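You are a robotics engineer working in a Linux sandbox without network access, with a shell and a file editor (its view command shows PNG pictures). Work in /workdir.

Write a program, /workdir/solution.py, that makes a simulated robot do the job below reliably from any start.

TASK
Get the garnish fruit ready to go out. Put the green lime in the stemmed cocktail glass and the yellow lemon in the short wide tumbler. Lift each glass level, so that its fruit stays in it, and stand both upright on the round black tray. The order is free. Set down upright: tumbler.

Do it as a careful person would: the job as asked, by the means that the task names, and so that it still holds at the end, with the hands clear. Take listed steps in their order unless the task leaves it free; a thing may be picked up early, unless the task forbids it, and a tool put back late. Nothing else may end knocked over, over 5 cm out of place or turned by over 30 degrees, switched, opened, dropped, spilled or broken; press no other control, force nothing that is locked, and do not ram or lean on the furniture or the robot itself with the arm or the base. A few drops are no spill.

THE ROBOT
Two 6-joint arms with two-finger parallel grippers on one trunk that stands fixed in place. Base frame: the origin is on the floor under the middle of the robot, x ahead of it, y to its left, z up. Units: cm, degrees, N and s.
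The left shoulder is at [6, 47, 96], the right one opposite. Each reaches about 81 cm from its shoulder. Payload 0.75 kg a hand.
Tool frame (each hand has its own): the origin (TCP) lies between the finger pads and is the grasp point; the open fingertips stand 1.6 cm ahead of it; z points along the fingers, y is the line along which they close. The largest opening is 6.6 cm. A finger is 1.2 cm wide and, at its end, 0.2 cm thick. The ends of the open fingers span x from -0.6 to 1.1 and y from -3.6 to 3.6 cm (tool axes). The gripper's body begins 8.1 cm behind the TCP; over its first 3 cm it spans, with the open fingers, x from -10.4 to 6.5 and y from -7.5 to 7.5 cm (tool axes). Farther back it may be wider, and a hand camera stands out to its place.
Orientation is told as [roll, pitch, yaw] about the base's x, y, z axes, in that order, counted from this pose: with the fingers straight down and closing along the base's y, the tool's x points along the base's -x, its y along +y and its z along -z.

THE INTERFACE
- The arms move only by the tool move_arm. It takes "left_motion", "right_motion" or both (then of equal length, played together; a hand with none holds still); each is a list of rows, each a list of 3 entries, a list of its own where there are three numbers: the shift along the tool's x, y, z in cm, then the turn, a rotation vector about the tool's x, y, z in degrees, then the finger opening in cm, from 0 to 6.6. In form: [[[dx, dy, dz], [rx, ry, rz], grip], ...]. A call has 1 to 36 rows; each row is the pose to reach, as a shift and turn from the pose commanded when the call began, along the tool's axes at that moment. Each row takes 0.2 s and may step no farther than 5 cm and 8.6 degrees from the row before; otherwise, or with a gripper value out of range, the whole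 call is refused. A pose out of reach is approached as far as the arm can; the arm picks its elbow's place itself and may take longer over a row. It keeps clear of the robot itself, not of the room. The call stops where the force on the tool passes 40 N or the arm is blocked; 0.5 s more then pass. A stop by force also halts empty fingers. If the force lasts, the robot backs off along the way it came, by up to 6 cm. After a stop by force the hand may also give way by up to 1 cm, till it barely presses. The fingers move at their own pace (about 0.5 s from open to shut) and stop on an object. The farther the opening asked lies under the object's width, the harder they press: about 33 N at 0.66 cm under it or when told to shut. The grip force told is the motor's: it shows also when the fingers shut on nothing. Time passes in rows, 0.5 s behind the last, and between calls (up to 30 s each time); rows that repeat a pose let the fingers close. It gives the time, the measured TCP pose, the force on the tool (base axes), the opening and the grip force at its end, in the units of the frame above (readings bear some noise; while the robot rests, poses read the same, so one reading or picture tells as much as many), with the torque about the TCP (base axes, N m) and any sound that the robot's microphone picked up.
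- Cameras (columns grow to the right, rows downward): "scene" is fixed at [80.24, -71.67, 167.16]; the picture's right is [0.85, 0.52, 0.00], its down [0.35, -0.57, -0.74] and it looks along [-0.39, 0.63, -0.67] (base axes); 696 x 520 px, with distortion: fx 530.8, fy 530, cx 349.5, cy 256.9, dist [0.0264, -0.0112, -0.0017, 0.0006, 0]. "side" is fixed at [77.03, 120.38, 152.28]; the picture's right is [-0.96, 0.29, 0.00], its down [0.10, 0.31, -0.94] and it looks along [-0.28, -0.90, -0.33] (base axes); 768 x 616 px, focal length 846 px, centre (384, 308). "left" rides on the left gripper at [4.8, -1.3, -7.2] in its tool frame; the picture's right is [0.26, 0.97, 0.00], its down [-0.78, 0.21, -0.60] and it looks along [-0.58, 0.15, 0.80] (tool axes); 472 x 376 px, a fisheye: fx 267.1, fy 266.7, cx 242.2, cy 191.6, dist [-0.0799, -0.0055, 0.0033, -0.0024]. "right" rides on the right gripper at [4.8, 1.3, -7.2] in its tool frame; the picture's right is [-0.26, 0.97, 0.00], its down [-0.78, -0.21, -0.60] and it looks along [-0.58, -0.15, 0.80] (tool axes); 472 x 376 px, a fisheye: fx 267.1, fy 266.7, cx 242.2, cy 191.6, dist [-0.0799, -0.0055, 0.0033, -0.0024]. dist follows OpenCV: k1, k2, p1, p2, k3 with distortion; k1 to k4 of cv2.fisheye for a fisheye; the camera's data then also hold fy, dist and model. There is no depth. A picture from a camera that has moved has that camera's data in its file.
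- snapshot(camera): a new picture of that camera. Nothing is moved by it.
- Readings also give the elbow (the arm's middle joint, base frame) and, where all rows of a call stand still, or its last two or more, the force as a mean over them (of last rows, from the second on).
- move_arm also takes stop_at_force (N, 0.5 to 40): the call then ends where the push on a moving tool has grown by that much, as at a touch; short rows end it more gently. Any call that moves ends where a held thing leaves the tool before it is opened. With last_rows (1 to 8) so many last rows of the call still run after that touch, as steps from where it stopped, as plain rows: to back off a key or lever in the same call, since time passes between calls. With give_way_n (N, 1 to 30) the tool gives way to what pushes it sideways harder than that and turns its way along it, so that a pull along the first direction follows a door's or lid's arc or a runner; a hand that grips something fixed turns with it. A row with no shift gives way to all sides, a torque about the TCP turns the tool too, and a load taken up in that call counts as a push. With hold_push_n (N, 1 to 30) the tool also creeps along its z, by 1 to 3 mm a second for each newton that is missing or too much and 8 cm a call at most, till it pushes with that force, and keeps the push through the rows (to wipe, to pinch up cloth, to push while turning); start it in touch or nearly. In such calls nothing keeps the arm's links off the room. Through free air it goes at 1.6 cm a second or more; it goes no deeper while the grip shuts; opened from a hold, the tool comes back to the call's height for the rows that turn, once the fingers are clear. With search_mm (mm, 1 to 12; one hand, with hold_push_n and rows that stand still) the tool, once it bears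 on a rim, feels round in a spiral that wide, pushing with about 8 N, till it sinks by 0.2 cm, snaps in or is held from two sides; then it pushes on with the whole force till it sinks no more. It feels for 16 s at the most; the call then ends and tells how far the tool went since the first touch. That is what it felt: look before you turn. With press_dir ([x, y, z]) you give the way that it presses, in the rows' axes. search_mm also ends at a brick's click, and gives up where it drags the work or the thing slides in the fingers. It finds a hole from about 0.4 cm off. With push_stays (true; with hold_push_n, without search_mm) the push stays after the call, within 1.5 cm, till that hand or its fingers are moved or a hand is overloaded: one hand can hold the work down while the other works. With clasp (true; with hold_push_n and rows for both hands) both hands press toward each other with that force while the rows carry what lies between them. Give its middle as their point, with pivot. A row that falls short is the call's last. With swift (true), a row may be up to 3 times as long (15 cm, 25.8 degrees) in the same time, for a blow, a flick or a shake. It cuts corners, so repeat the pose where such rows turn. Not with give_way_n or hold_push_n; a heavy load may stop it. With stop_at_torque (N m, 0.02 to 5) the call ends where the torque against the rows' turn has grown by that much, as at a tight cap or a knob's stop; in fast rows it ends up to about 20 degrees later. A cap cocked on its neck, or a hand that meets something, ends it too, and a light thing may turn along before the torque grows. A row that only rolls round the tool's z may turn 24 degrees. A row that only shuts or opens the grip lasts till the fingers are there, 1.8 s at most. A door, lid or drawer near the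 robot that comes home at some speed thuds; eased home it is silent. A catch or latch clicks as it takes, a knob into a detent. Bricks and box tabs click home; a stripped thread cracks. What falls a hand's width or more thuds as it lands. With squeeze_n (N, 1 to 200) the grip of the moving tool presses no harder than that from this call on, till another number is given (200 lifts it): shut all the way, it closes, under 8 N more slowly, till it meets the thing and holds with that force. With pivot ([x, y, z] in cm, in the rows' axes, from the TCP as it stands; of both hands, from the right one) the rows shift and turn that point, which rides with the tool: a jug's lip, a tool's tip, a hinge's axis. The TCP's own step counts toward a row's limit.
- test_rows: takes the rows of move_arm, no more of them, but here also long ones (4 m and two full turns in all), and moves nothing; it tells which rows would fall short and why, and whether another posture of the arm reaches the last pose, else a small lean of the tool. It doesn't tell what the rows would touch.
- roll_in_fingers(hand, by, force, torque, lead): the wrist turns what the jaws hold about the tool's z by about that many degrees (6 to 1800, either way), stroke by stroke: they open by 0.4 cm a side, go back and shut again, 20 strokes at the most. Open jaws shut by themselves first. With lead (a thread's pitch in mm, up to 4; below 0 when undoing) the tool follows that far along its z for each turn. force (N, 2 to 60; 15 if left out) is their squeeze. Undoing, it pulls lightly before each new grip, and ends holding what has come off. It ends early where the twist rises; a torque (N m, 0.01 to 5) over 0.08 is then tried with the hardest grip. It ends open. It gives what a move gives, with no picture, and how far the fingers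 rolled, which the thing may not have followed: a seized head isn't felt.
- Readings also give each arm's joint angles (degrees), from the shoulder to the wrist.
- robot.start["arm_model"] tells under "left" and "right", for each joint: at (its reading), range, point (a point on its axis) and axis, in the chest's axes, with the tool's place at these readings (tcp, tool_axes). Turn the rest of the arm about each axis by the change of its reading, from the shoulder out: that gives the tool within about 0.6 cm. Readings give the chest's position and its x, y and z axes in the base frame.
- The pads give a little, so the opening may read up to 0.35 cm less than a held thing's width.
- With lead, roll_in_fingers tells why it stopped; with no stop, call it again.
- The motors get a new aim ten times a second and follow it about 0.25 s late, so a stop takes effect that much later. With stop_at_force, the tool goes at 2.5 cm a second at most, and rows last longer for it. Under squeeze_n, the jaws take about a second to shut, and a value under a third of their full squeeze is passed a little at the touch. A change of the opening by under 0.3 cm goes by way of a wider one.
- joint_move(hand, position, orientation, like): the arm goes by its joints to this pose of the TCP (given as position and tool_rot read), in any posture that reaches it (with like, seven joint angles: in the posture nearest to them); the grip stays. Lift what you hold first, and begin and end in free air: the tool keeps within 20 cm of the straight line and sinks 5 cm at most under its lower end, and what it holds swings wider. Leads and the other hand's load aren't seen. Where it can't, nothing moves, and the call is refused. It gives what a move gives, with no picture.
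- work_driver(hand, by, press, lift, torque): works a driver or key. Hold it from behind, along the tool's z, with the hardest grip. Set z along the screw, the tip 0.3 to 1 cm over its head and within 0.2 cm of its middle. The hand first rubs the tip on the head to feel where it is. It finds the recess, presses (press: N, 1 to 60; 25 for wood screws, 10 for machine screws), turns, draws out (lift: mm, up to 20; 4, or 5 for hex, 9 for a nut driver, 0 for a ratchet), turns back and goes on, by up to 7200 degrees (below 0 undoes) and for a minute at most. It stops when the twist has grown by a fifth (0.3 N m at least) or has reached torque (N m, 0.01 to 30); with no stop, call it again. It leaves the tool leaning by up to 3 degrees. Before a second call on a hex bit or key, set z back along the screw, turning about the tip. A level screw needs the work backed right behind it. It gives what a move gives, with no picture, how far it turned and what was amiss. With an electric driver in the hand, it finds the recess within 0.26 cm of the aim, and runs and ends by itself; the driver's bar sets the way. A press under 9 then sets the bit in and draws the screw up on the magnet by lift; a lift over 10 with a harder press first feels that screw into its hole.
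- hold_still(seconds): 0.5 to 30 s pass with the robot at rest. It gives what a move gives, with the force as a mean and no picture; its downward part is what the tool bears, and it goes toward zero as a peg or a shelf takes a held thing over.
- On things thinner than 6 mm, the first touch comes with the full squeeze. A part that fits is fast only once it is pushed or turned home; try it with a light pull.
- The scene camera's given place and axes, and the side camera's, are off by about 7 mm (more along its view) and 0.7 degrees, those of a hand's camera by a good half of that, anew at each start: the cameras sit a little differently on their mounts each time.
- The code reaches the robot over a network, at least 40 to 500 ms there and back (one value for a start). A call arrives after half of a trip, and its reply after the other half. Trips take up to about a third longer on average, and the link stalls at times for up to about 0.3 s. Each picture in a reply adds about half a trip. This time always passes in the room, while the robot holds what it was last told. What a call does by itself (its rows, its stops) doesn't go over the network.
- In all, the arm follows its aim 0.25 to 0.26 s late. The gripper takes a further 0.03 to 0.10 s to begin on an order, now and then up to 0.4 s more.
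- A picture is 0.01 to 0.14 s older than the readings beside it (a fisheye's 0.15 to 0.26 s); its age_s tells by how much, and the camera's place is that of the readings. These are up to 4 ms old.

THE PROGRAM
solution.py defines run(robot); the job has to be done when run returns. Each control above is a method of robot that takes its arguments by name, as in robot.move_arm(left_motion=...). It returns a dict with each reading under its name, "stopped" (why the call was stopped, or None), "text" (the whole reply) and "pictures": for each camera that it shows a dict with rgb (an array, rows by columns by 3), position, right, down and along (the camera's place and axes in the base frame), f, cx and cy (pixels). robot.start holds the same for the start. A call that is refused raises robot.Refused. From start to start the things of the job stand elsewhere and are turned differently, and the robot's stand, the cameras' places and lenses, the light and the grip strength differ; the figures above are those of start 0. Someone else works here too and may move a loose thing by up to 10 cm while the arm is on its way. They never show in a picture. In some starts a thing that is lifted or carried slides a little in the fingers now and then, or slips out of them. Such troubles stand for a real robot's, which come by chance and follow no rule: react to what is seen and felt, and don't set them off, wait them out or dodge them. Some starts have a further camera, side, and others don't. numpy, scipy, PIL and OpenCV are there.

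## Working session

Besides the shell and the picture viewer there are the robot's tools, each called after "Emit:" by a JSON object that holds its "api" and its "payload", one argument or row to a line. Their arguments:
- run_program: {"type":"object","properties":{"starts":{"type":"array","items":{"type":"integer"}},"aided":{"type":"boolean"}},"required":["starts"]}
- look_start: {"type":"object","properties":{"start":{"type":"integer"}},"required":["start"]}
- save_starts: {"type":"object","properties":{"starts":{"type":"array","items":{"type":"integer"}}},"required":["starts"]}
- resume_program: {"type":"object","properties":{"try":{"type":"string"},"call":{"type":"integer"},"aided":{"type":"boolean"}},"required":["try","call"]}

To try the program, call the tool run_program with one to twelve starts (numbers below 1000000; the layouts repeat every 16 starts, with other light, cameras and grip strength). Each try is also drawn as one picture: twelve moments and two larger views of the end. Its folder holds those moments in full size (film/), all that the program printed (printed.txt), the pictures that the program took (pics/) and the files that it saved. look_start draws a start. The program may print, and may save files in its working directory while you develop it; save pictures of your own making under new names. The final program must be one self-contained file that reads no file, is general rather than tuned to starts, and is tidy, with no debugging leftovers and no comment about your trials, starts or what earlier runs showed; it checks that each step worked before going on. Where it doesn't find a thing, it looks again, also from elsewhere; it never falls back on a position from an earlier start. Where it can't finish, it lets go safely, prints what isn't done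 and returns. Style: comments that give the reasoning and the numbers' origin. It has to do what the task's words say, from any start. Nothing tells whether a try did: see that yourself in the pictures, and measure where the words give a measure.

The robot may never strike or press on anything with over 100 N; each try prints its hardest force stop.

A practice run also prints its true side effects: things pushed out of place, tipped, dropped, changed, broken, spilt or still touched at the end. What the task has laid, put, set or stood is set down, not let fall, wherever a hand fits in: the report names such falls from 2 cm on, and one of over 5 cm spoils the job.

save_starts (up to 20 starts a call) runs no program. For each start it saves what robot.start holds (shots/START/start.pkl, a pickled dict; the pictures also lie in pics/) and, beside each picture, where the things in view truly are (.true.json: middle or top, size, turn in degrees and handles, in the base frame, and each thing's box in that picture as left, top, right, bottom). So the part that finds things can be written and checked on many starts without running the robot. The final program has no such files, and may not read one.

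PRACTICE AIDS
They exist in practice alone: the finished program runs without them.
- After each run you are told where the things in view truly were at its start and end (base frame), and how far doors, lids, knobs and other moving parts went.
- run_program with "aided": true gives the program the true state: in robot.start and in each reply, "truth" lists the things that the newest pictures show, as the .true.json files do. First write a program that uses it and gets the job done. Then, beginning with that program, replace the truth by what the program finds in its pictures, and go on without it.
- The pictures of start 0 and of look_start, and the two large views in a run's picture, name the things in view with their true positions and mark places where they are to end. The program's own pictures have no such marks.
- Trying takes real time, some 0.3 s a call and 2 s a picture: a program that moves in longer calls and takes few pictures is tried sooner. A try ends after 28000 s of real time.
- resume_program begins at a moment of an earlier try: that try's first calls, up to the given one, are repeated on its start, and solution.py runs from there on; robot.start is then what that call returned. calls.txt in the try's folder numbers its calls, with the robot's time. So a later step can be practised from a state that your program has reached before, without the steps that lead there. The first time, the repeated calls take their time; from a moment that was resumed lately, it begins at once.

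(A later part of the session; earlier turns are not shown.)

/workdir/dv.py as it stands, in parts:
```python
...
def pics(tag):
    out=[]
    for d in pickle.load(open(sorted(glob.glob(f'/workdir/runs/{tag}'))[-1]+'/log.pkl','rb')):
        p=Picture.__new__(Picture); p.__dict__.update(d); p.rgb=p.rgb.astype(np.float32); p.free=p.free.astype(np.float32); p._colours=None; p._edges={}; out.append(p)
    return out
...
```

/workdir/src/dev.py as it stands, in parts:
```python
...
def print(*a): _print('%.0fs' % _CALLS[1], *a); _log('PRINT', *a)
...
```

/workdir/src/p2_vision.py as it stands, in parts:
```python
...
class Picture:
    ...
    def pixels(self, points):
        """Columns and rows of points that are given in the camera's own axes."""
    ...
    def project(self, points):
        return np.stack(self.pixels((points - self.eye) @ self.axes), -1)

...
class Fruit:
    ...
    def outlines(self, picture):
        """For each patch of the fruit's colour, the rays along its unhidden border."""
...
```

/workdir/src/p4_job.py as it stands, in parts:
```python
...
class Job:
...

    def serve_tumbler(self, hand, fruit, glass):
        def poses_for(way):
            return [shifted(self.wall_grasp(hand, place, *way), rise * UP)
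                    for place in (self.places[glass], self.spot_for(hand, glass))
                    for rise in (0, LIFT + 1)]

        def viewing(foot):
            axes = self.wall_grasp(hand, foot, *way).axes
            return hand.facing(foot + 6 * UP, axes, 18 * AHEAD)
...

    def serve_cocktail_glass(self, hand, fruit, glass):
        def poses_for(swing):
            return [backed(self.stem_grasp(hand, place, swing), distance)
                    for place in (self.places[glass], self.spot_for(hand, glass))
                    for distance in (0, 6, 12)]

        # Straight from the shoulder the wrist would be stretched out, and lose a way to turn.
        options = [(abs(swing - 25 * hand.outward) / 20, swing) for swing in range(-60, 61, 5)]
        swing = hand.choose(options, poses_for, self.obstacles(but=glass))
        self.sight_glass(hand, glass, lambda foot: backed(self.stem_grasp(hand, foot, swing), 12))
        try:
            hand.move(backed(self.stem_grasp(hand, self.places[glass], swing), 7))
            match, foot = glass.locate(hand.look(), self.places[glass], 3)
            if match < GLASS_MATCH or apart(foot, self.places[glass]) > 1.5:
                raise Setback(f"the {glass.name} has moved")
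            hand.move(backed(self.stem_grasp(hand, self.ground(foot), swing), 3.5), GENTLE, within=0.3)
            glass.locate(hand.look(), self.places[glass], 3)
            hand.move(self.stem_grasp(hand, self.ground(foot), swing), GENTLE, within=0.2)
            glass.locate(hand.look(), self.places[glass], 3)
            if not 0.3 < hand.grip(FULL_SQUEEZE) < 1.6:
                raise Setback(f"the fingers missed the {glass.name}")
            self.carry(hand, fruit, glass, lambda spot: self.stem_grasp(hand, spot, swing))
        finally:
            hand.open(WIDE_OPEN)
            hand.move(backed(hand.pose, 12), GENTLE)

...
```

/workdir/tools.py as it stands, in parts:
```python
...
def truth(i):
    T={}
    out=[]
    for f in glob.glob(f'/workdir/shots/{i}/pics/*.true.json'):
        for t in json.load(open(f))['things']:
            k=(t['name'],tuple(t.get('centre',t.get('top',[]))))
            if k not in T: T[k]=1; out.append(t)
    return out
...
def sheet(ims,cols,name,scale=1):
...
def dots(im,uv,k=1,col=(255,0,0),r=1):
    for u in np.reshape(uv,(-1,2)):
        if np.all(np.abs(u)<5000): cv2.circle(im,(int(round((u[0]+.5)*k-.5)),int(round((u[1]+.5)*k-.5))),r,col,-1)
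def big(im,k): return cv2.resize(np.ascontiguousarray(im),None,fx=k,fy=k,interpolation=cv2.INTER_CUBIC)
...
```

```bash
cd /workdir && grep -n "P[0-9]* " runs/006_start1/log.txt | cut -c1-110 | awk 'NR>26' | grep -v SCENE | cut -d: -f2 | sed 's/  */ /g'
```

```text
108 204.1 P37 hand tumbler 0.28 err [ 0.98 0.44 -0.18]
128 245.6 P41 hand tumbler 0.44 err [ 0.12 -0.31 -0.4 ]
128 245.6 P41 lemon shows False
135 261.2 P44 hand lemon err [-0.01 0.05 -0.35] yaw 2 rise 1/0 mis 0.012
137 265.5 P45 hand lemon err [0.02 0.02 0.02] yaw -4 rise 2/0 mis 0.017
140 269.4 P46 hand lemon err [ 0.04 -0.14 0.01] yaw -4 rise 2/0 mis 0.015
147 288.0 P47 hand tumbler 0.29 err [ 0.7 0.35 -0.21]
152 294.1 P49 hand tumbler 0.29 err [ 0.81 0.34 -0.18]
157 300.2 P51 hand tumbler 0.34 err [ 0.76 0.34 -0.21]
161 305.8 P52 hand tumbler 0.27 err [ 0.66 0.35 -0.14]
180 345.3 P56 hand tumbler 0.43 err [-0. -0.27 -0.37]
180 345.3 P56 lemon shows False
186 359.4 P59 hand lemon err [-0.12 0.07 -0.37] yaw 3 rise 1/0 mis 0.012
188 363.7 P60 hand lemon err [-0.02 0.03 0.01] yaw -3 rise 2/0 mis 0.018
191 367.8 P61 hand lemon err [ 0.01 -0.1 0.01] yaw -4 rise 1/0 mis 0.015
198 386.6 P62 hand tumbler 0.28 err [ 0.74 0.4 -0.21]
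203 392.8 P64 hand tumbler 0.28 err [ 0.84 0.4 -0.17]
208 398.8 P66 hand tumbler 0.29 err [ 0.78 0.38 -0.15]
213 404.9 P68 hand tumbler 0.31 err [ 0.83 0.34 -0.12]
233 448.4 P71 hand tumbler 0.41 err [ 0.06 -0.26 -0.34]
233 448.4 P71 lemon shows False
239 462.3 P74 hand lemon err [-0.03 0.08 -0.38] yaw 3 rise 1/0 mis 0.013
241 466.4 P75 hand lemon err [0.07 0.05 0.01] yaw -3 rise 2/0 mis 0.017
244 470.3 P76 hand lemon err [ 0.07 -0.12 0.01] yaw -3 rise 2/0 mis 0.016
251 488.9 P77 hand tumbler 0.31 err [ 0.73 0.38 -0.27]
251 488.9 P77 hand lemon err [1.07 0.18 0.19] yaw -40 rise 80/101 mis 0.026
255 494.3 P79 hand lemon err [ 1. -0.06 -0.17] yaw -34 rise 82/91 mis 0.029
255 494.3 P79 hand tumbler 0.21 err [ 0.06 0.34 -0.14]
259 499.2 P81 hand tumbler 0.28 err [-0.17 0.21 0.06]
274 521.9 P84 hand tumbler 0.22 err [-0.08 -0.14 -0.37]
278 527.4 P85 hand tumbler 0.32 err [ 0.27 -0.4 -0.45]
278 527.4 P85 lemon shows True
282 533.8 P86 hand tumbler 0.36 err [ 0.15 0.11 -0.44]
284 536.9 P87 hand tumbler 0.29 err [-0.15 0.1 -0.08]
284 536.9 P87 lemon shows True
316 587.3 P94 hand tumbler 0.48 err [-0.79 0.5 0.4 ]
316 587.3 P94 lemon shows True
322 598.0 P98 hand cocktail glass 0.59 err [-0.12 -0.32 -0.44]
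322 598.0 P98 lime shows False
326 604.6 P100 hand lime err [-0.31 -0.55 -0.12] yaw 3 rise 0/0 mis 0.015
329 608.8 P101 hand lime err [-0.15 -0.58 -0.06] yaw 2 rise 0/0 mis 0.012
332 612.4 P102 hand lime err [-0.02 -0.57 -0.11] yaw 4 rise 0/0 mis 0.013
338 626.1 P103 hand cocktail glass 0.60 err [ 0.08 -0.44 -0.33]
338 626.1 P103 hand lime err [ 0.69 -0.39 -1.21] yaw 10 rise 24/29 mis 0.051
341 629.9 P105 hand lime err [ 0.68 -0.16 -1.14] yaw 11 rise 29/30 mis 0.042
341 629.9 P105 hand cocktail glass 0.55 err [-0.04 -0.46 -0.3 ]
346 636.1 P107 hand cocktail glass 0.52 err [-0. -0.47 -0.27]
360 657.4 P110 hand cocktail glass 0.50 err [-0.11 -0.35 -0.52]
360 657.4 P110 lime shows False
365 662.1 P114 hand cocktail glass 0.49 err [-0.19 -0.3 -0.53]
365 662.1 P114 lime shows True
368 668.7 P115 hand cocktail glass 0.44 err [ 0.67 -0.8 0.25]
370 671.4 P116 hand cocktail glass 0.40 err [ 0.87 -0.84 0.35]
373 675.7 P117 hand cocktail glass 0.35 err [ 0.9 -0.89 0.41]
376 679.9 P118 hand cocktail glass 0.22 err [ 1.3 -1.06 0.34]
401 722.9 P125 hand cocktail glass 0.55 err [ 0.21 -0.8 -0.59]
401 722.9 P125 lime shows True
```

```bash
cd /workdir && sed -n 1,60p runs/003_start4/log.txt | cut -c1-170 | awk 'NR<14 || (NR>30 && NR<48)'; cat runs/002_start3/printed.txt | cut -c1-200 | head -20
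```

```text
0 r high [ 38.2 -38.5 112.2] e [-0.2 -0.2 -0.1] F [-12.  -4.  -9.] w 6.6 0.1  ([38.5, -38.3, 92.3], 0) ([53.7, -37.8, 97.0], 0)
1 r g [ 38.3 -38.4 112.3] e [-0.2 -0.1  0. ] F [-10.  -3.  -6.] w 0.0 26.2  ([38.5, -38.3, 92.3], 0) ([53.7, -37.8, 97.0], 0)
3 r g [ 38.4 -38.5 112.3] e [-0.1 -0.2  0. ] F [-4. -3. -2.] w 1.99 0.1  ([38.5, -38.3, 92.3], 0) ([53.7, -37.8, 97.0], 0)
5 r g [ 38.5 -38.4 112.3] e [-0.  -0.1 -0. ] F [-2. -1.  0.] w 4.0 0.0  ([38.5, -38.3, 92.3], 0) ([53.7, -37.8, 97.0], 0)
7 r g [ 38.5 -38.4 112.3] e [-0.  -0.1  0. ] F [-7. -4. -4.] w 6.6 0.1  ([38.5, -38.3, 92.3], 0) ([53.7, -37.8, 97.0], 0)
9 r pre [ 38.4 -38.3 100.4] e [-0.1 -0.   0.1] F [5. 1. 6.] w 6.6 0.1  ([38.5, -38.3, 92.3], 0) ([53.7, -37.8, 97.0], 0)
11 r pre [ 38.4 -38.3 100.4] e [-0.1 -0.   0.1] F [3. 1. 5.] w 6.6 0.1  ([38.5, -38.3, 92.3], 0) ([53.7, -37.8, 97.0], 0)
12 r at [ 38.6 -38.2  93.6] e [0.  0.1 0.5] F [2. 1. 6.] w 6.6 0.1  ([38.5, -38.3, 92.3], 0) ([53.7, -37.8, 97.0], 0)
14 r shut [ 38.6 -38.4  93.4] e [ 0.1 -0.1  0.3] F [2. 2. 6.] w 4.46 14.4  ([38.8, -38.6, 92.3], 3) ([53.7, -37.8, 97.0], 0)
16 r up [ 38.8 -38.4 108. ] e [ 0.3 -0.1 -1.1] F [-2. -2. -9.] w 4.44 13.5  ([39.1, -38.7, 106.9], 4) ([53.7, -37.8, 97.0], 0)
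17 r over [ 53.5 -37.7 108.6] e [-0.2  0.1 -0.4] F [-15.  -3.  -8.] w 4.44 14.5  ([54.0, -37.5, 107.8], 20) ([53.7, -37.8, 97.0], 0)
19 r align [ 53.6 -38.  108.6] e [ 0.2  0.1 -0.4] F [6. 2. 5.] w 4.44 13.6  ([54.1, -37.7, 107.8], 20) ([53.7, -37.8, 97.0], 0)
20 r down [ 53.6 -38.  104.3] e [ 0.2  0.1 -0.7] F [13.  3.  6.] w 4.44 13.7  ([54.0, -37.7, 103.5], 19) ([53.7, -37.8, 97.0], 0)
48 r down [ 42.8 -19.8 108. ] e [ 0.1 -0.1  0. ] F [1. 2. 5.] w 0.49 33.1  ([39.1, -16.7, 104.9], 23) ([40.8, -17.5, 100.7], 18)
49 r down [ 42.8 -19.8 107.5] e [ 0.1 -0.1  0. ] F [2. 2. 6.] w 0.49 33.0  ([39.2, -16.7, 104.4], 23) ([40.9, -17.5, 100.2], 18)
50 r down [ 43.  -19.8 107.4] e [ 0.3 -0.1  0.4] F [10.  4. 16.] w 0.49 32.7  ([39.3, -16.7, 104.4], 22) ([41.0, -17.5, 100.1], 18)
51 r down [ 43.1 -19.9 107.4] e [ 0.4 -0.2  0.9] F [10.  4. 19.] w 0.49 32.8  ([39.4, -16.7, 104.4], 22) ([41.0, -17.5, 100.1], 17)
52 r down [ 43.1 -19.9 107.3] e [ 0.4 -0.2  1.3] F [10.  4. 20.] w 0.49 32.7  ([39.4, -16.7, 104.4], 22) ([41.0, -17.5, 100.1], 17)
53 r down [ 43.2 -19.9 107.3] e [ 0.5 -0.2  1.8] F [10.  4. 24.] w 0.51 33.0  ([39.5, -16.7, 104.4], 21) ([41.1, -17.5, 100.1], 16)
54 r down [ 43.3 -19.9 107.2] e [ 0.6 -0.2  2.2] F [12.  4. 28.] w 0.53 32.8  ([39.6, -16.7, 104.4], 21) ([41.1, -17.5, 100.1], 16)
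55 r down [ 43.5 -20.  107.1] e [ 0.8 -0.3  2.6] F [14.  4. 30.] w 0.54 33.2  ([39.7, -16.7, 104.4], 20) ([41.2, -17.5, 100.0], 15)
56 r down [ 43.6 -20.  107. ] e [ 0.9 -0.3  3. ] F [18.  5. 35.] w 0.55 33.1  ([39.8, -16.7, 104.4], 19) ([41.2, -17.5, 100.0], 14)
57 r open [ 43.2 -19.9 104.6] e [ 0.4 -0.2  0.7] F [ 5.  1. 11.] w 2.08 5.1  ([40.2, -16.1, 104.4], 9) ([41.6, -17.5, 99.9], 11)
60 r up [ 42.7 -19.7 105.7] e [-0.1 -0.  -6.3] F [7. 4. 6.] w 2.02 0.3 stopped in row 4 (right hand): the held thing left the tool; the commanded pose is now the measured
61 r home [ 30.1 -46.9 115.2] e [ 0.1  0.1 -0.8] F [ 1.  1. -9.] w 6.6 0.1  ([-7.4, -34.4, 2.3], 111) ([37.0, -21.9, 94.4], 83)
62 l high [ 40.6  27.  108.1] e [0.3 0.5 0.3] F [-0.  2.  6.] w 6.6 0.0  ([40.3, 26.5, 92.8], 0) ([52.9, 18.2, 94.6], 0)
64 l pre [36.6 31.4 98.3] e [ 0.1 -0.1 -0.5] F [11. -3.  2.] w 6.6 0.1  ([40.3, 26.5, 92.8], 0) ([52.9, 18.2, 94.6], 0)
66 l at [39.  28.2 93.3] e [-0.2  0.3 -0.1] F [-9.  6.  2.] w 6.6 0.1  ([40.3, 26.5, 92.8], 0) ([52.9, 18.2, 94.6], 0)
67 l fix [39.3 27.8 93.4] e [-0.2  0.2 -0.2] F [-10.   5.  -0.] w 6.6 0.0  ([40.3, 26.5, 92.8], 0) ([52.9, 18.2, 94.6], 0)
70 l shut [39.4 27.7 93.5] e [-0.1  0.2 -0.1] F [-7.  2. -0.] w 5.14 13.3  ([40.1, 26.3, 92.9], 2) ([52.9, 18.2, 94.6], 0)
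[{'name': 'lime', 'centre': [39.7, -29.2, 92.3], 'size': [5.9, 4.8, 4.6], 'yaw': 128.0, 'tilt': 0, 'foot_top_z': [90.0, 94.6]}, {'name': 'cocktail glass', 'centre': [53.1, -27.0, 97.0], 'size': [10.3,
['Refused', 'start']
0 left far t 1.7 err [-0.14  0.28  0.22] [ 0.1 -0.3  0.5] F [-0.9  0.7  3.8] w 6.59 0.0 q [ 25.1 -14.6   0.   95.2  -0.2  99.2   0.2] None []
time_s: 1.7
left_position: [31.28, 35.24, 111.42]
left_tool_rot: [0.2, -0.2, -24.8]
left_wrist_force: [-0.9, 0.7, 3.8]
left_torque: [0.16, 0.34, -0.03]
left_width: 6.59
left_finger_force: 0.0
left_joint angles: [25.1, -14.6, 0.0, 95.2, -0.2, 99.2, 0.2]
left_elbow: [4.4, 47.79, 126.51]
right_position: [30.06, -47.0, 115.8]
right_tool_rot: [-0.1, 0.4, -0.2]
right_wrist_force: [-1.7, -0.8, -1.3]
right_torque: [0.02, 0.06, 0.0]
right_width: 6.59
right_finger_force: 0.1
right_joint angles: [0.1, -19.2, 0.0, 90.7, -0.1, 108.9, 0.2]
right_elbow: [1.8, -47.0, 126.3]
```

```bash
cd /workdir && awk '($1>=256 && $1<=274) || ($1>=285 && $1<=312) || ($1>=344 && $1<=356) || ($1>=377 && $1<=398)' runs/006_start1/log.txt | grep -v " P[0-9]" | sed 's/  */ /g; s/advance\///; s/serve_cocktail_glass/scg/; s/serve_tumbler/st/; s/ q \[[^]]*\]//' | cut -d' ' -f1,4- | cut -c1-150
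```

```text
257 fill/insert 5 [ 61.7 28.6 104.7] e [0.1 0. 0.4] F7 w 5.42 lemo[61.9, 28.4, 102.9, 91] 
258 fill/insert 2 [ 61.7 28.6 104.2] e [0.1 0.1 0.3] F7 w 5.42 lemo[61.9, 28.4, 102.4, 91] 
260 fill/insert 5 [ 61.7 28.5 101.3] e [ 0. -0.1 0.4] F7 w 5.42 lemo[61.9, 28.4, 99.5, 91] 
261 fill/insert 2 [ 61.7 28.5 100.9] e [ 0.1 -0.1 0.3] F8 w 5.42 lemo[61.9, 28.4, 99.1, 91] 
262 fill/insert 2 [ 61.7 28.5 100.6] e [ 0.1 -0.1 0.3] F7 w 5.42 lemo[61.9, 28.4, 98.8, 91] 
263 fill/insert 2 [ 61.8 28.5 100.3] e [ 0.2 -0.1 0.5] F8 w 5.42 lemo[62.0, 28.4, 98.5, 91] 
264 fill/insert 2 [ 61.8 28.4 100.3] e [ 0.2 -0.1 0.7] F12 w 5.42 
265 fill/insert 2 [ 61.9 28.4 100.2] e [ 0.2 -0.1 1.1] F11 w 5.42 
266 fill/insert 3 [ 61.8 28.5 100.2] e [ 0.2 -0.1 0.2] F9 w 5.42 
267 fill/insert open 3 [ 61.8 28.4 100.3] e [ 0.2 -0.2 0.2] F5 w 6.23 lemo[62.1, 28.3, 94.2, 121] tumb[62.2, 28.4, 94.6, 0] 
268 fill/insert 9 [ 62.1 28.4 103.7] e [ 0.3 -0. -2.5] F10 w 6.23 
271 find_glass/look_at 3 [ 62.3 28.3 108.3] e [ 0.1 -0. -1.2] F15 w 6.6 
272 find_glass/look_at 4 [ 57.5 32.8 108.1] e [ 0.7 -0.3 -1.4] F21 w 6.6 
273 find_glass/look_at 2 [ 57.3 32.9 106.9] e [ 0.5 -0.2 -1.4] F22 w 6.6 
285 st 4 [ 63.9 31.8 100.4] e [ 0.1 -0.1 0.6] F7 w 2.39 
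286 st 2 [63.9 31.9 99.6] e [ 0.1 -0.3 0.3] F10 w 2.39 
287 st open 3 [63.9 31.9 99.4] e [ 0.1 -0.2 0.1] F5 w 1.46 
288 st 3 [64. 31.9 98.6] e [ 0.1 -0.1 0.6] F9 w 1.46 
289 st 2 [63.9 31.9 97.9] e [ 0.1 -0.2 0.4] F8 w 1.46 
290 st grip 5 [63.9 31.9 97.9] e [ 0.2 -0.2 0.4] F6 w 0.62 lemo[62.4, 28.5, 94.4, 121] tumb[62.5, 28.5, 94.7, 2] 
293 st/carry 7 [ 63.8 32. 100.9] e [-0.1 0.1 -1.3] F23 w 0.62 lemo[62.3, 28.5, 97.3, 119] tumb[62.3, 28.5, 97.7, 2] 
294 st/carry 3 [ 63.9 31.9 102.5] e [-0. 0. -1.] F28 w 0.62 lemo[62.4, 28.4, 98.9, 119] tumb[62.4, 28.4, 99.2, 2] 
296 st/carry 19 [ 45.6 12.6 100.8] e [ 0.4 0. -2.5] F24 w 0.62 lemo[42.6, 10.1, 97.2, 117] tumb[42.6, 10.0, 97.6, 3] 
298 st/carry 5 [45.4 12.6 99.2] e [ 0.2 0.1 -1.4] F14 w 0.59 lemo[42.4, 10.1, 95.5, 118] tumb[42.5, 10.0, 95.9, 3] 
299 st/carry 2 [45.4 12.6 98.9] e [ 0.1 0.1 -1.3] F12 w 0.59 lemo[42.4, 10.1, 95.3, 118] tumb[42.4, 10.1, 95.6, 3] 
300 st/carry 2 [45.4 12.6 98.8] e [ 0.1 0.1 -1.1] F12 w 0.59 
301 st/carry 2 [45.4 12.5 98.7] e [ 0.2 0. -0.9] F11 w 0.59 lemo[42.5, 10.0, 95.0, 119] tumb[42.5, 10.0, 95.4, 2] 
302 st/carry 2 [45.4 12.5 98.4] e [ 0.1 0. -0.8] F11 w 0.59 lemo[42.4, 10.0, 94.7, 119] tumb[42.5, 10.0, 95.1, 2] 
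303 st/carry 2 [45.4 12.5 98.4] e [ 0.2 -0. -0.4] F10 w 0.59 
304 st/carry 2 [45.5 12.4 98.4] e [ 0.3 -0.2 -0.1] F14 w 0.59 lemo[42.6, 9.8, 94.7, 121] tumb[42.6, 9.8, 95.1, 2] 
305 st/carry 2 [45.6 12.3 98.4] e [ 0.3 -0.2 0.2] F17 w 0.59 
306 st/carry 2 [45.6 12.3 98.4] e [ 0.3 -0.2 0.6] F19 w 0.59 
307 st/carry 2 [45.6 12.3 98.4] e [ 0.3 -0.2 0.9] F19 w 0.59 
308 st/carry 2 [45.6 12.3 98.4] e [ 0.3 -0.2 0.2] F3 w 0.59 
309 st open 3 [45.6 12.3 98.4] e [ 0.3 -0.2 0.2] F2 w 1.49 lemo[42.6, 9.6, 94.6, 121] tumb[42.7, 9.6, 95.0, 0] 
310 st 11 [ 45.8 12.2 103.4] e [ 0.2 -0.2 -2. ] F10 w 1.49 lemo[42.8, 9.7, 94.6, 121] 
344 fill/insert 2 [ 56. -27.1 106.7] e [ 0.1 0.1 -1. ] F12 w 4.43 lime[56.3, -26.5, 106.7, 28] 
345 fill/insert 2 [ 55.9 -27.1 107.2] e [ 0. 0.1 -0.9] F18 w 4.43 lime[56.2, -26.5, 107.2, 28] 
347 fill/insert 7 [ 56.1 -27. 103.5] e [ 0.1 0. -0.5] F13 w 4.43 lime[56.4, -26.4, 103.5, 29] 
348 fill/insert 2 [ 56. -27. 103.1] e [ 0. 0. -0.5] F13 w 4.43 lime[56.3, -26.5, 103.1, 29] 
349 fill/insert 2 [ 56.1 -27. 103. ] e [ 0.1 0.1 -0.3] F15 w 4.43 
350 fill/insert 2 [ 56.2 -27. 102.9] e [ 0.2 0.1 -0. ] F23 w 4.43 lime[56.5, -26.4, 102.9, 29] 
351 fill/insert 2 [ 56.2 -26.9 102.9] e [0.3 0.1 0.3] F22 w 4.4 
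352 fill/insert 2 [ 56.3 -26.9 102.9] e [0.3 0.1 0.6] F24 w 4.4 
353 fill/insert 2 [ 56.3 -26.9 102.9] e [0.3 0.1 1. ] F25 w 4.4 lime[56.6, -26.3, 102.9, 31] 
354 fill/insert 3 [ 56. -27. 102.9] e [0. 0. 0.2] F8 w 4.4 lime[56.3, -26.4, 102.9, 30] cock[56.7, -26.2, 97.1, 1] 
355 fill/insert open 3 [ 56. -27. 103.1] e [0. 0. 0.4] F5 w 5.15 lime[56.6, -26.3, 101.9, 17] cock[56.6, -26.3, 97.1, 3] 
356 fill/insert 9 [ 55.9 -27.1 108.9] e [-0.1 -0.1 -0.1] F25 w 5.21 lime[57.2, -26.0, 101.7, 11] cock[56.9, -26.2, 97.0, 0] 
377 scg grip 5 [ 57.6 -27. 95.2] e [-0.3 -0.2 -0.1] F13 w 0.71 
380 scg/carry 7 [ 57.4 -27.2 96.8] e [-0.2 -0.1 -2.7] F13 w 0.71 lime[57.3, -26.0, 103.4, 9] cock[56.8, -26.2, 98.8, 1] 
381 scg/carry 5 [ 57.6 -27. 99.3] e [-0.2 -0.1 -2.9] F12 w 0.71 lime[57.6, -25.8, 106.1, 9] cock[57.1, -26.0, 101.4, 1] 
383 scg/carry 19 [42.7 -4.6 99.7] e [ 0. -0.4 -0.7] F13 w 0.71 lime[41.9, -3.3, 106.4, 12] cock[41.7, -3.6, 101.7, 1] 
385 scg/carry 5 [42.8 -4.3 97.7] e [ 0.1 -0.2 -0. ] F5 w 0.71 lime[41.9, -3.2, 104.2, 12] cock[41.7, -3.4, 99.5, 2] 
386 scg/carry 2 [42.8 -4.3 97.3] e [ 0.1 -0.1 -0.1] F4 w 0.71 lime[41.9, -3.2, 103.9, 12] cock[41.7, -3.4, 99.2, 2] 
387 scg/carry 2 [42.8 -4.3 97. ] e [ 0.1 -0.1 -0. ] F5 w 0.71 lime[41.9, -3.2, 103.5, 12] cock[41.7, -3.4, 98.8, 2] 
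388 scg/carry 2 [42.7 -4.4 96.7] e [ 0.1 -0.2 0. ] F5 w 0.71 lime[41.8, -3.2, 103.2, 12] cock[41.7, -3.5, 98.5, 2] 
389 scg/carry 2 [42.8 -4.3 96.3] e [ 0.1 -0.1 -0. ] F4 w 0.71 lime[41.9, -3.2, 102.8, 12] cock[41.7, -3.4, 98.1, 2] 
390 scg/carry 2 [42.7 -4.3 95.9] e [ 0.1 -0.1 -0. ] F4 w 0.71 lime[41.8, -3.1, 102.4, 12] cock[41.7, -3.4, 97.7, 1] 
391 scg/carry 2 [42.7 -4.3 95.7] e [ 0.1 -0.1 0.1] F4 w 0.71 lime[41.8, -3.2, 102.2, 12] cock[41.7, -3.4, 97.5, 2] 
392 scg/carry 2 [42.8 -4.2 95.7] e [ 0.1 -0. 0.4] F5 w 0.71 lime[42.0, -2.9, 102.1, 11] cock[41.8, -3.3, 97.4, 0] 
393 scg/carry 2 [42.8 -4.1 95.6] e [0.1 0. 0.7] F7 w 0.71 
394 scg/carry 2 [42.8 -4.2 95.6] e [0.1 0. 0.2] F3 w 0.71 
395 scg open 3 [42.7 -4.2 95.5] e [ 0.1 -0. 0. ] F4 w 6.57 
396 scg 17 [33.2 -8.3 99.9] e [ 0.2 0.2 -1.2] F15 w 6.57 
```

```bash
cd /workdir && sed -n 14,22p runs/003_start4/log.txt | sed 's/  */ /g' | cut -c1-170; echo; grep -n " r " runs/004_start7/log.txt | sed -n 7,22p | sed 's/  */ /g' | cut -c1-170; python dv.py 006_start1 105,107,110,79,81,84,86,87
```

```text
21 r down [ 53.6 -38. 103.8] e [ 0.2 0.1 -0.7] F [12. 2. 5.] w 4.44 13.3 ([54.0, -37.7, 103.0], 19) ([53.7, -37.8, 97.0], 0)
22 r down [ 53.5 -38. 103.2] e [ 0.1 0.1 -0.8] F [12. 3. 5.] w 4.44 13.6 ([54.0, -37.7, 102.4], 19) ([53.7, -37.8, 97.0], 0)
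23 r down [ 53.6 -38. 102.8] e [ 0.2 0.1 -0.7] F [12. 2. 6.] w 4.42 13.9 ([54.0, -37.7, 102.0], 19) ([53.7, -37.8, 97.0], 0)
24 r down [ 53.6 -38. 102.7] e [ 0.2 0.1 -0.3] F [15. 2. 10.] w 4.42 13.5 ([54.1, -37.7, 101.9], 20) ([53.7, -37.7, 97.0], 1)
25 r down [ 53.7 -38.1 102.7] e [0.3 0. 0.2] F [14. 2. 13.] w 4.42 13.9 ([54.2, -37.7, 101.9], 18) ([53.7, -37.7, 97.0], 1)
26 r down [ 53.8 -38.1 102.6] e [0.4 0. 0.6] F [13. 1. 14.] w 4.42 13.8 ([54.3, -37.7, 101.9], 14) ([53.6, -37.8, 97.0], 1)
27 r open [ 53.7 -38.1 102.5] e [ 0.3 -0. 0.5] F [ 5. -0. 8.] w 5.17 0.1 ([54.2, -37.6, 101.9], 14) ([53.5, -37.6, 97.1], 2)
30 r up [ 53.4 -38.3 109.8] e [-0. -0.2 -0.2] F [-16. -3. -10.] w 5.33 0.0 ([54.4, -38.0, 101.8], 14) ([53.6, -37.8, 97.0], 0)
31 r over glass [ 54.1 -37.8 110.7] e [ 0.5 0. -1.3] F [15. 2. 6.] w 3.74 0.1 ([54.4, -38.0, 101.8], 14) ([53.6, -37.8, 97.0], 0)

7:6 r [0, 0, -0.3] [ 53.1 -38. 114.4] e [ 0.1 -0. 0.1] F [7. 2. 8.] w 6.6 0.0 
8:7 r [0, 0, -0.3] [ 53.1 -38. 113.9] e [ 0.1 -0. -0.1] F [10. 2. 9.] w 6.6 0.0 
9:8 r [0, 0, -0.3] [ 53.2 -38. 113.6] e [ 0.2 0. -0.1] F [10. 3. 9.] w 6.6 0.2 
10:9 r [0, 0.3, 0] [ 53.2 -37.8 113.5] e [ 0.1 -0.1 -0.2] F [5. 0. 5.] w 6.6 0.1 
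11:10 r [0, 0.3, 0] [ 53.1 -37.5 113.5] e [ 0.1 -0.1 -0.2] F [-0. -1. 1.] w 6.6 0.0 
12:11 r [0, 0.3, 0] [ 53. -37.2 113.5] e [ 0. -0.1 -0.2] F [-4. -1. -2.] w 6.6 0.0 
13:12 r [0, -0.3, 0] [ 53.1 -37.3 113.5] e [ 0.1 0.1 -0.2] F [2. 1. 4.] w 6.6 0.1 
14:13 r [0, -0.3, 0] [ 53.1 -37.6 113.5] e [ 0.1 0.1 -0.2] F [7. 2. 7.] w 6.6 0.1 
15:14 r [0, -0.3, 0] [ 53.2 -37.9 113.5] e [ 0.2 0.1 -0.2] F [8. 3. 7.] w 6.6 0.0 
16:15 r [0, 0, 8] [ 53. -38. 121.6] e [ 0. 0. -0.1] F [-20. -4. -19.] w 6.6 0.1 
17:16 r [0, 0, 2] [ 53. -38. 124.] e [0. 0. 0.3] F [-6. 1. -3.] w 6.6 0.1 
18:17 r [0, 0, -10] [ 53.5 -37.9 112.6] e [ 0.5 0.1 -1.1] F [19. 5. 11.] w 6.6 0.0 
19:18 r high [ 38. -31. 111.7] e [ 0.7 0.1 -0.6] F [15. 6. 8.] w 6.6 0.0 
20:19 r pre [ 37.4 -31.2 100.2] e [ 0.1 -0. -0.1] F [7. 4. 5.] w 6.6 0.0 
21:20 r pre [ 37.4 -31.2 100.2] e [ 0.1 -0. -0.1] F [6. 4. 4.] w 6.6 0.2 
22:21 r at [ 37.5 -31.1 93.6] e [0.2 0. 0.5] F [2. 1. 7.] w 6.6 0.1 
```

View /workdir/v/a.png

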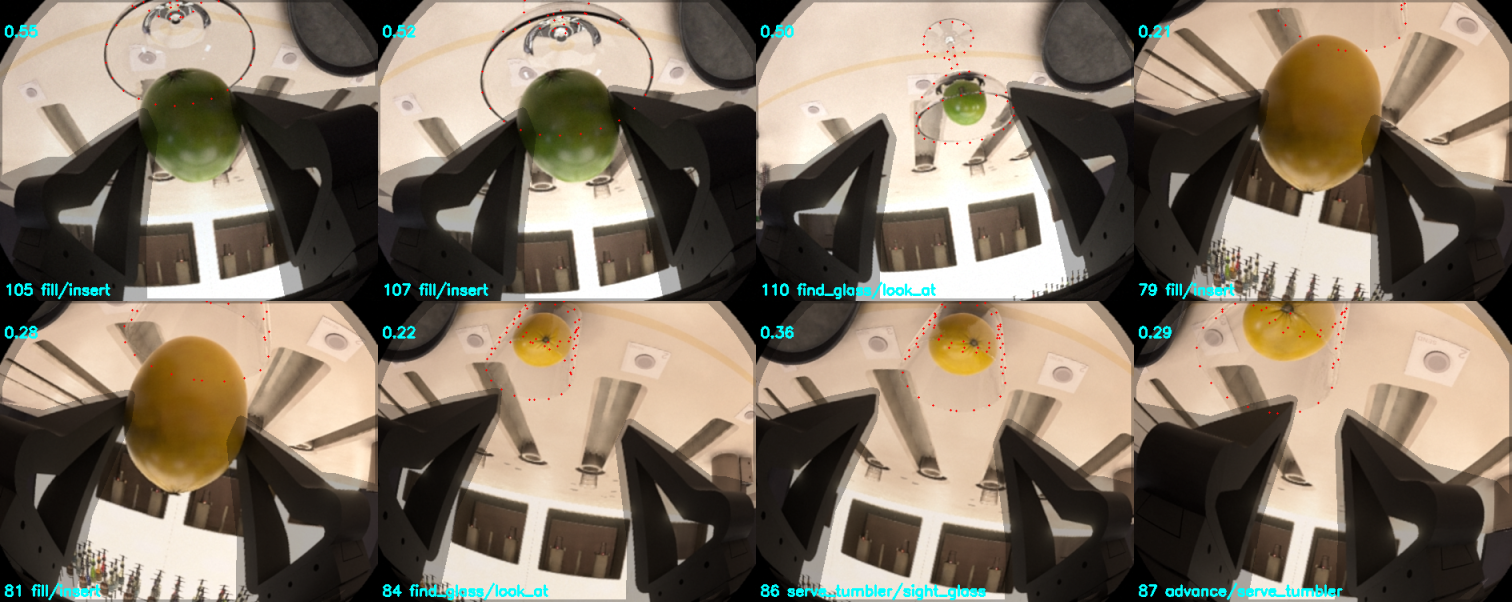

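```bash
cd /workdir && python - <<'E'
from dv import *
P=pics('006_start1')
print([(p.n,p.where) for p in P if 'carry' in p.where])
E
python dv.py 006_start1 89,90,91,94,115,117,120,122
```

```text
[(88, 'serve_tumbler/carry'), (89, 'serve_tumbler/carry'), (90, 'serve_tumbler/carry'), (91, 'serve_tumbler/carry'), (119, 'serve_cocktail_glass/carry'), (120, 'serve_cocktail_glass/carry'), (121, 'serve_cocktail_glass/carry'), (122, 'serve_cocktail_glass/carry')]
```

View /workdir/v/a.png

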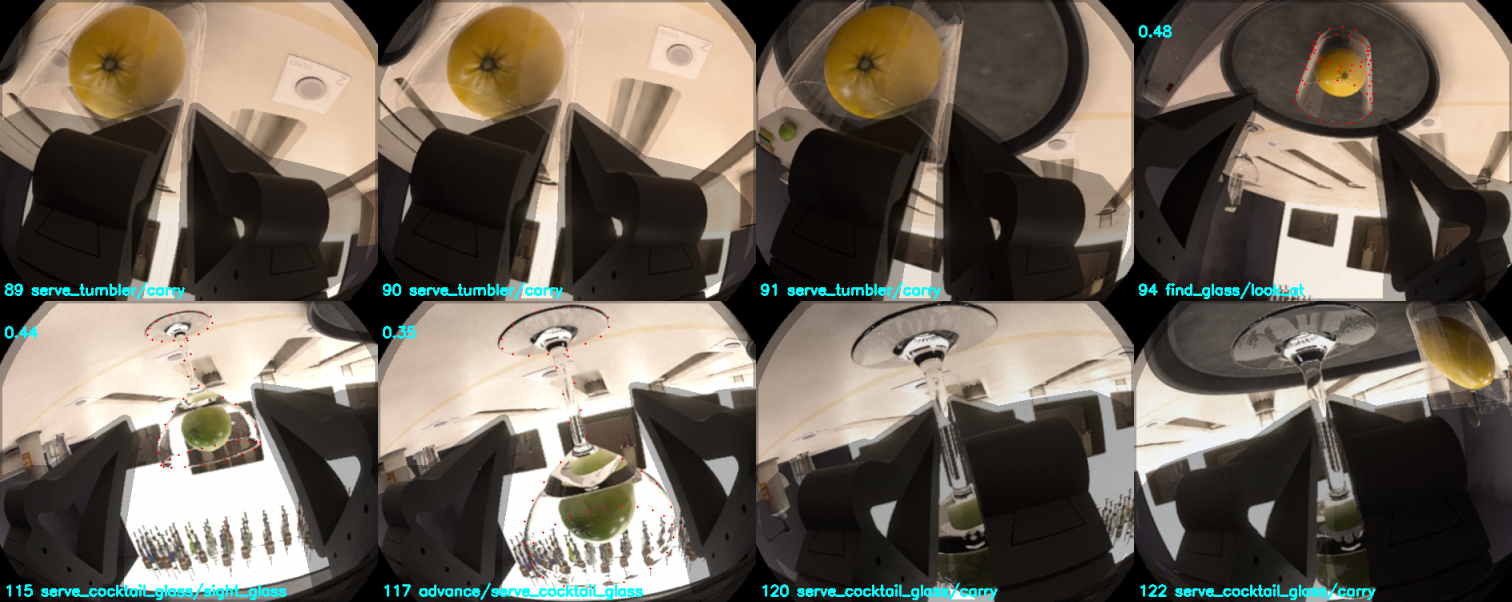

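```bash
cd /workdir && cat > t14.py <<'E'
from dv import *
P=pics('006_start1'); ims=[]
for i,n in ((76,'lemon'),(77,'lemon'),(79,'lemon'),(102,'lime'),(103,'lime'),(105,'lime')):
    p=P[i]; f=FR[n]; c=np.array(p.truth[n]['centre']); pt,ax=p.hand[:2]
    print(i,p.truth[n]['size'],'eye',(p.eye-pt)@ax,'true in tool',(c-pt)@ax,'d',np.linalg.norm(c-p.eye).round(2),[( (np.array(s[0])-pt)@ax, (np.array(u[2][0])-pt)@ax if u[2] else '') for u in p.uses if u[0]=='fruit' for s in u[3]])
    im=big((255*(p.rgb/255)**.6).astype(np.uint8),2)
    for r in f.outlines(p): dots(im,np.stack(p.pixels(r@p.axes),-1),2,(255,0,0))
    u=[u for u in p.uses if u[0]=='fruit'][0]
    m,a=(u[2][0],u[2][1]) if u[2] else u[3][0][:2]
    S=np.random.randn(20000,3); S/=np.linalg.norm(S,axis=1,keepdims=True); S=S*f.radius+np.outer(S@a,a)*(f.half_length-f.radius)
    h=cv2.convexHull((p.project(m+S)*2).astype(np.int32)); cv2.polylines(im,[h],True,(0,0,255),1)
    ims.append(im[0:560,200:740])
sheet(ims,3,'v/a.png',.9)
E
python t14.py
```

```text
76 [8.4, 5.8, 5.7] eye [ 4.95 -0.7  -7.74] true in tool [ 0.88 -0.07  4.96] d 13.36 [(array([0.86, 0.06, 4.93]), '')]
77 [8.4, 5.8, 5.7] eye [ 4.95 -0.7  -7.74] true in tool [ 1.34 -0.34  1.34] d 9.78 [(array([0.69, 0.18, 2.05]), array([ 0.92, -0.  ,  1.57]))]
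79 [8.4, 5.8, 5.7] eye [ 4.95 -0.7  -7.74] true in tool [ 1.19 -0.06  1.31] d 9.82 [(array([0.68, 0.19, 2.15]), array([0.69, 0.18, 2.05]))]
102 [5.9, 4.8, 4.6] eye [ 4.63  1.3  -7.96] true in tool [-0.59  0.05  4.27] d 13.36 [(array([-0.04, -0.12,  4.38]), '')]
103 [5.9, 4.8, 4.6] eye [ 4.63  1.3  -7.96] true in tool [-0.5   0.6   0.25] d 9.71 [(array([-0.39, -0.01,  1.55]), array([-0. ,  0. ,  0.8]))]
105 [5.9, 4.8, 4.6] eye [ 4.63  1.3  -7.96] true in tool [-0.43  0.39  0.27] d 9.71 [(array([-0.39, -0.  ,  1.55]), array([-0.39, -0.01,  1.55]))]
```

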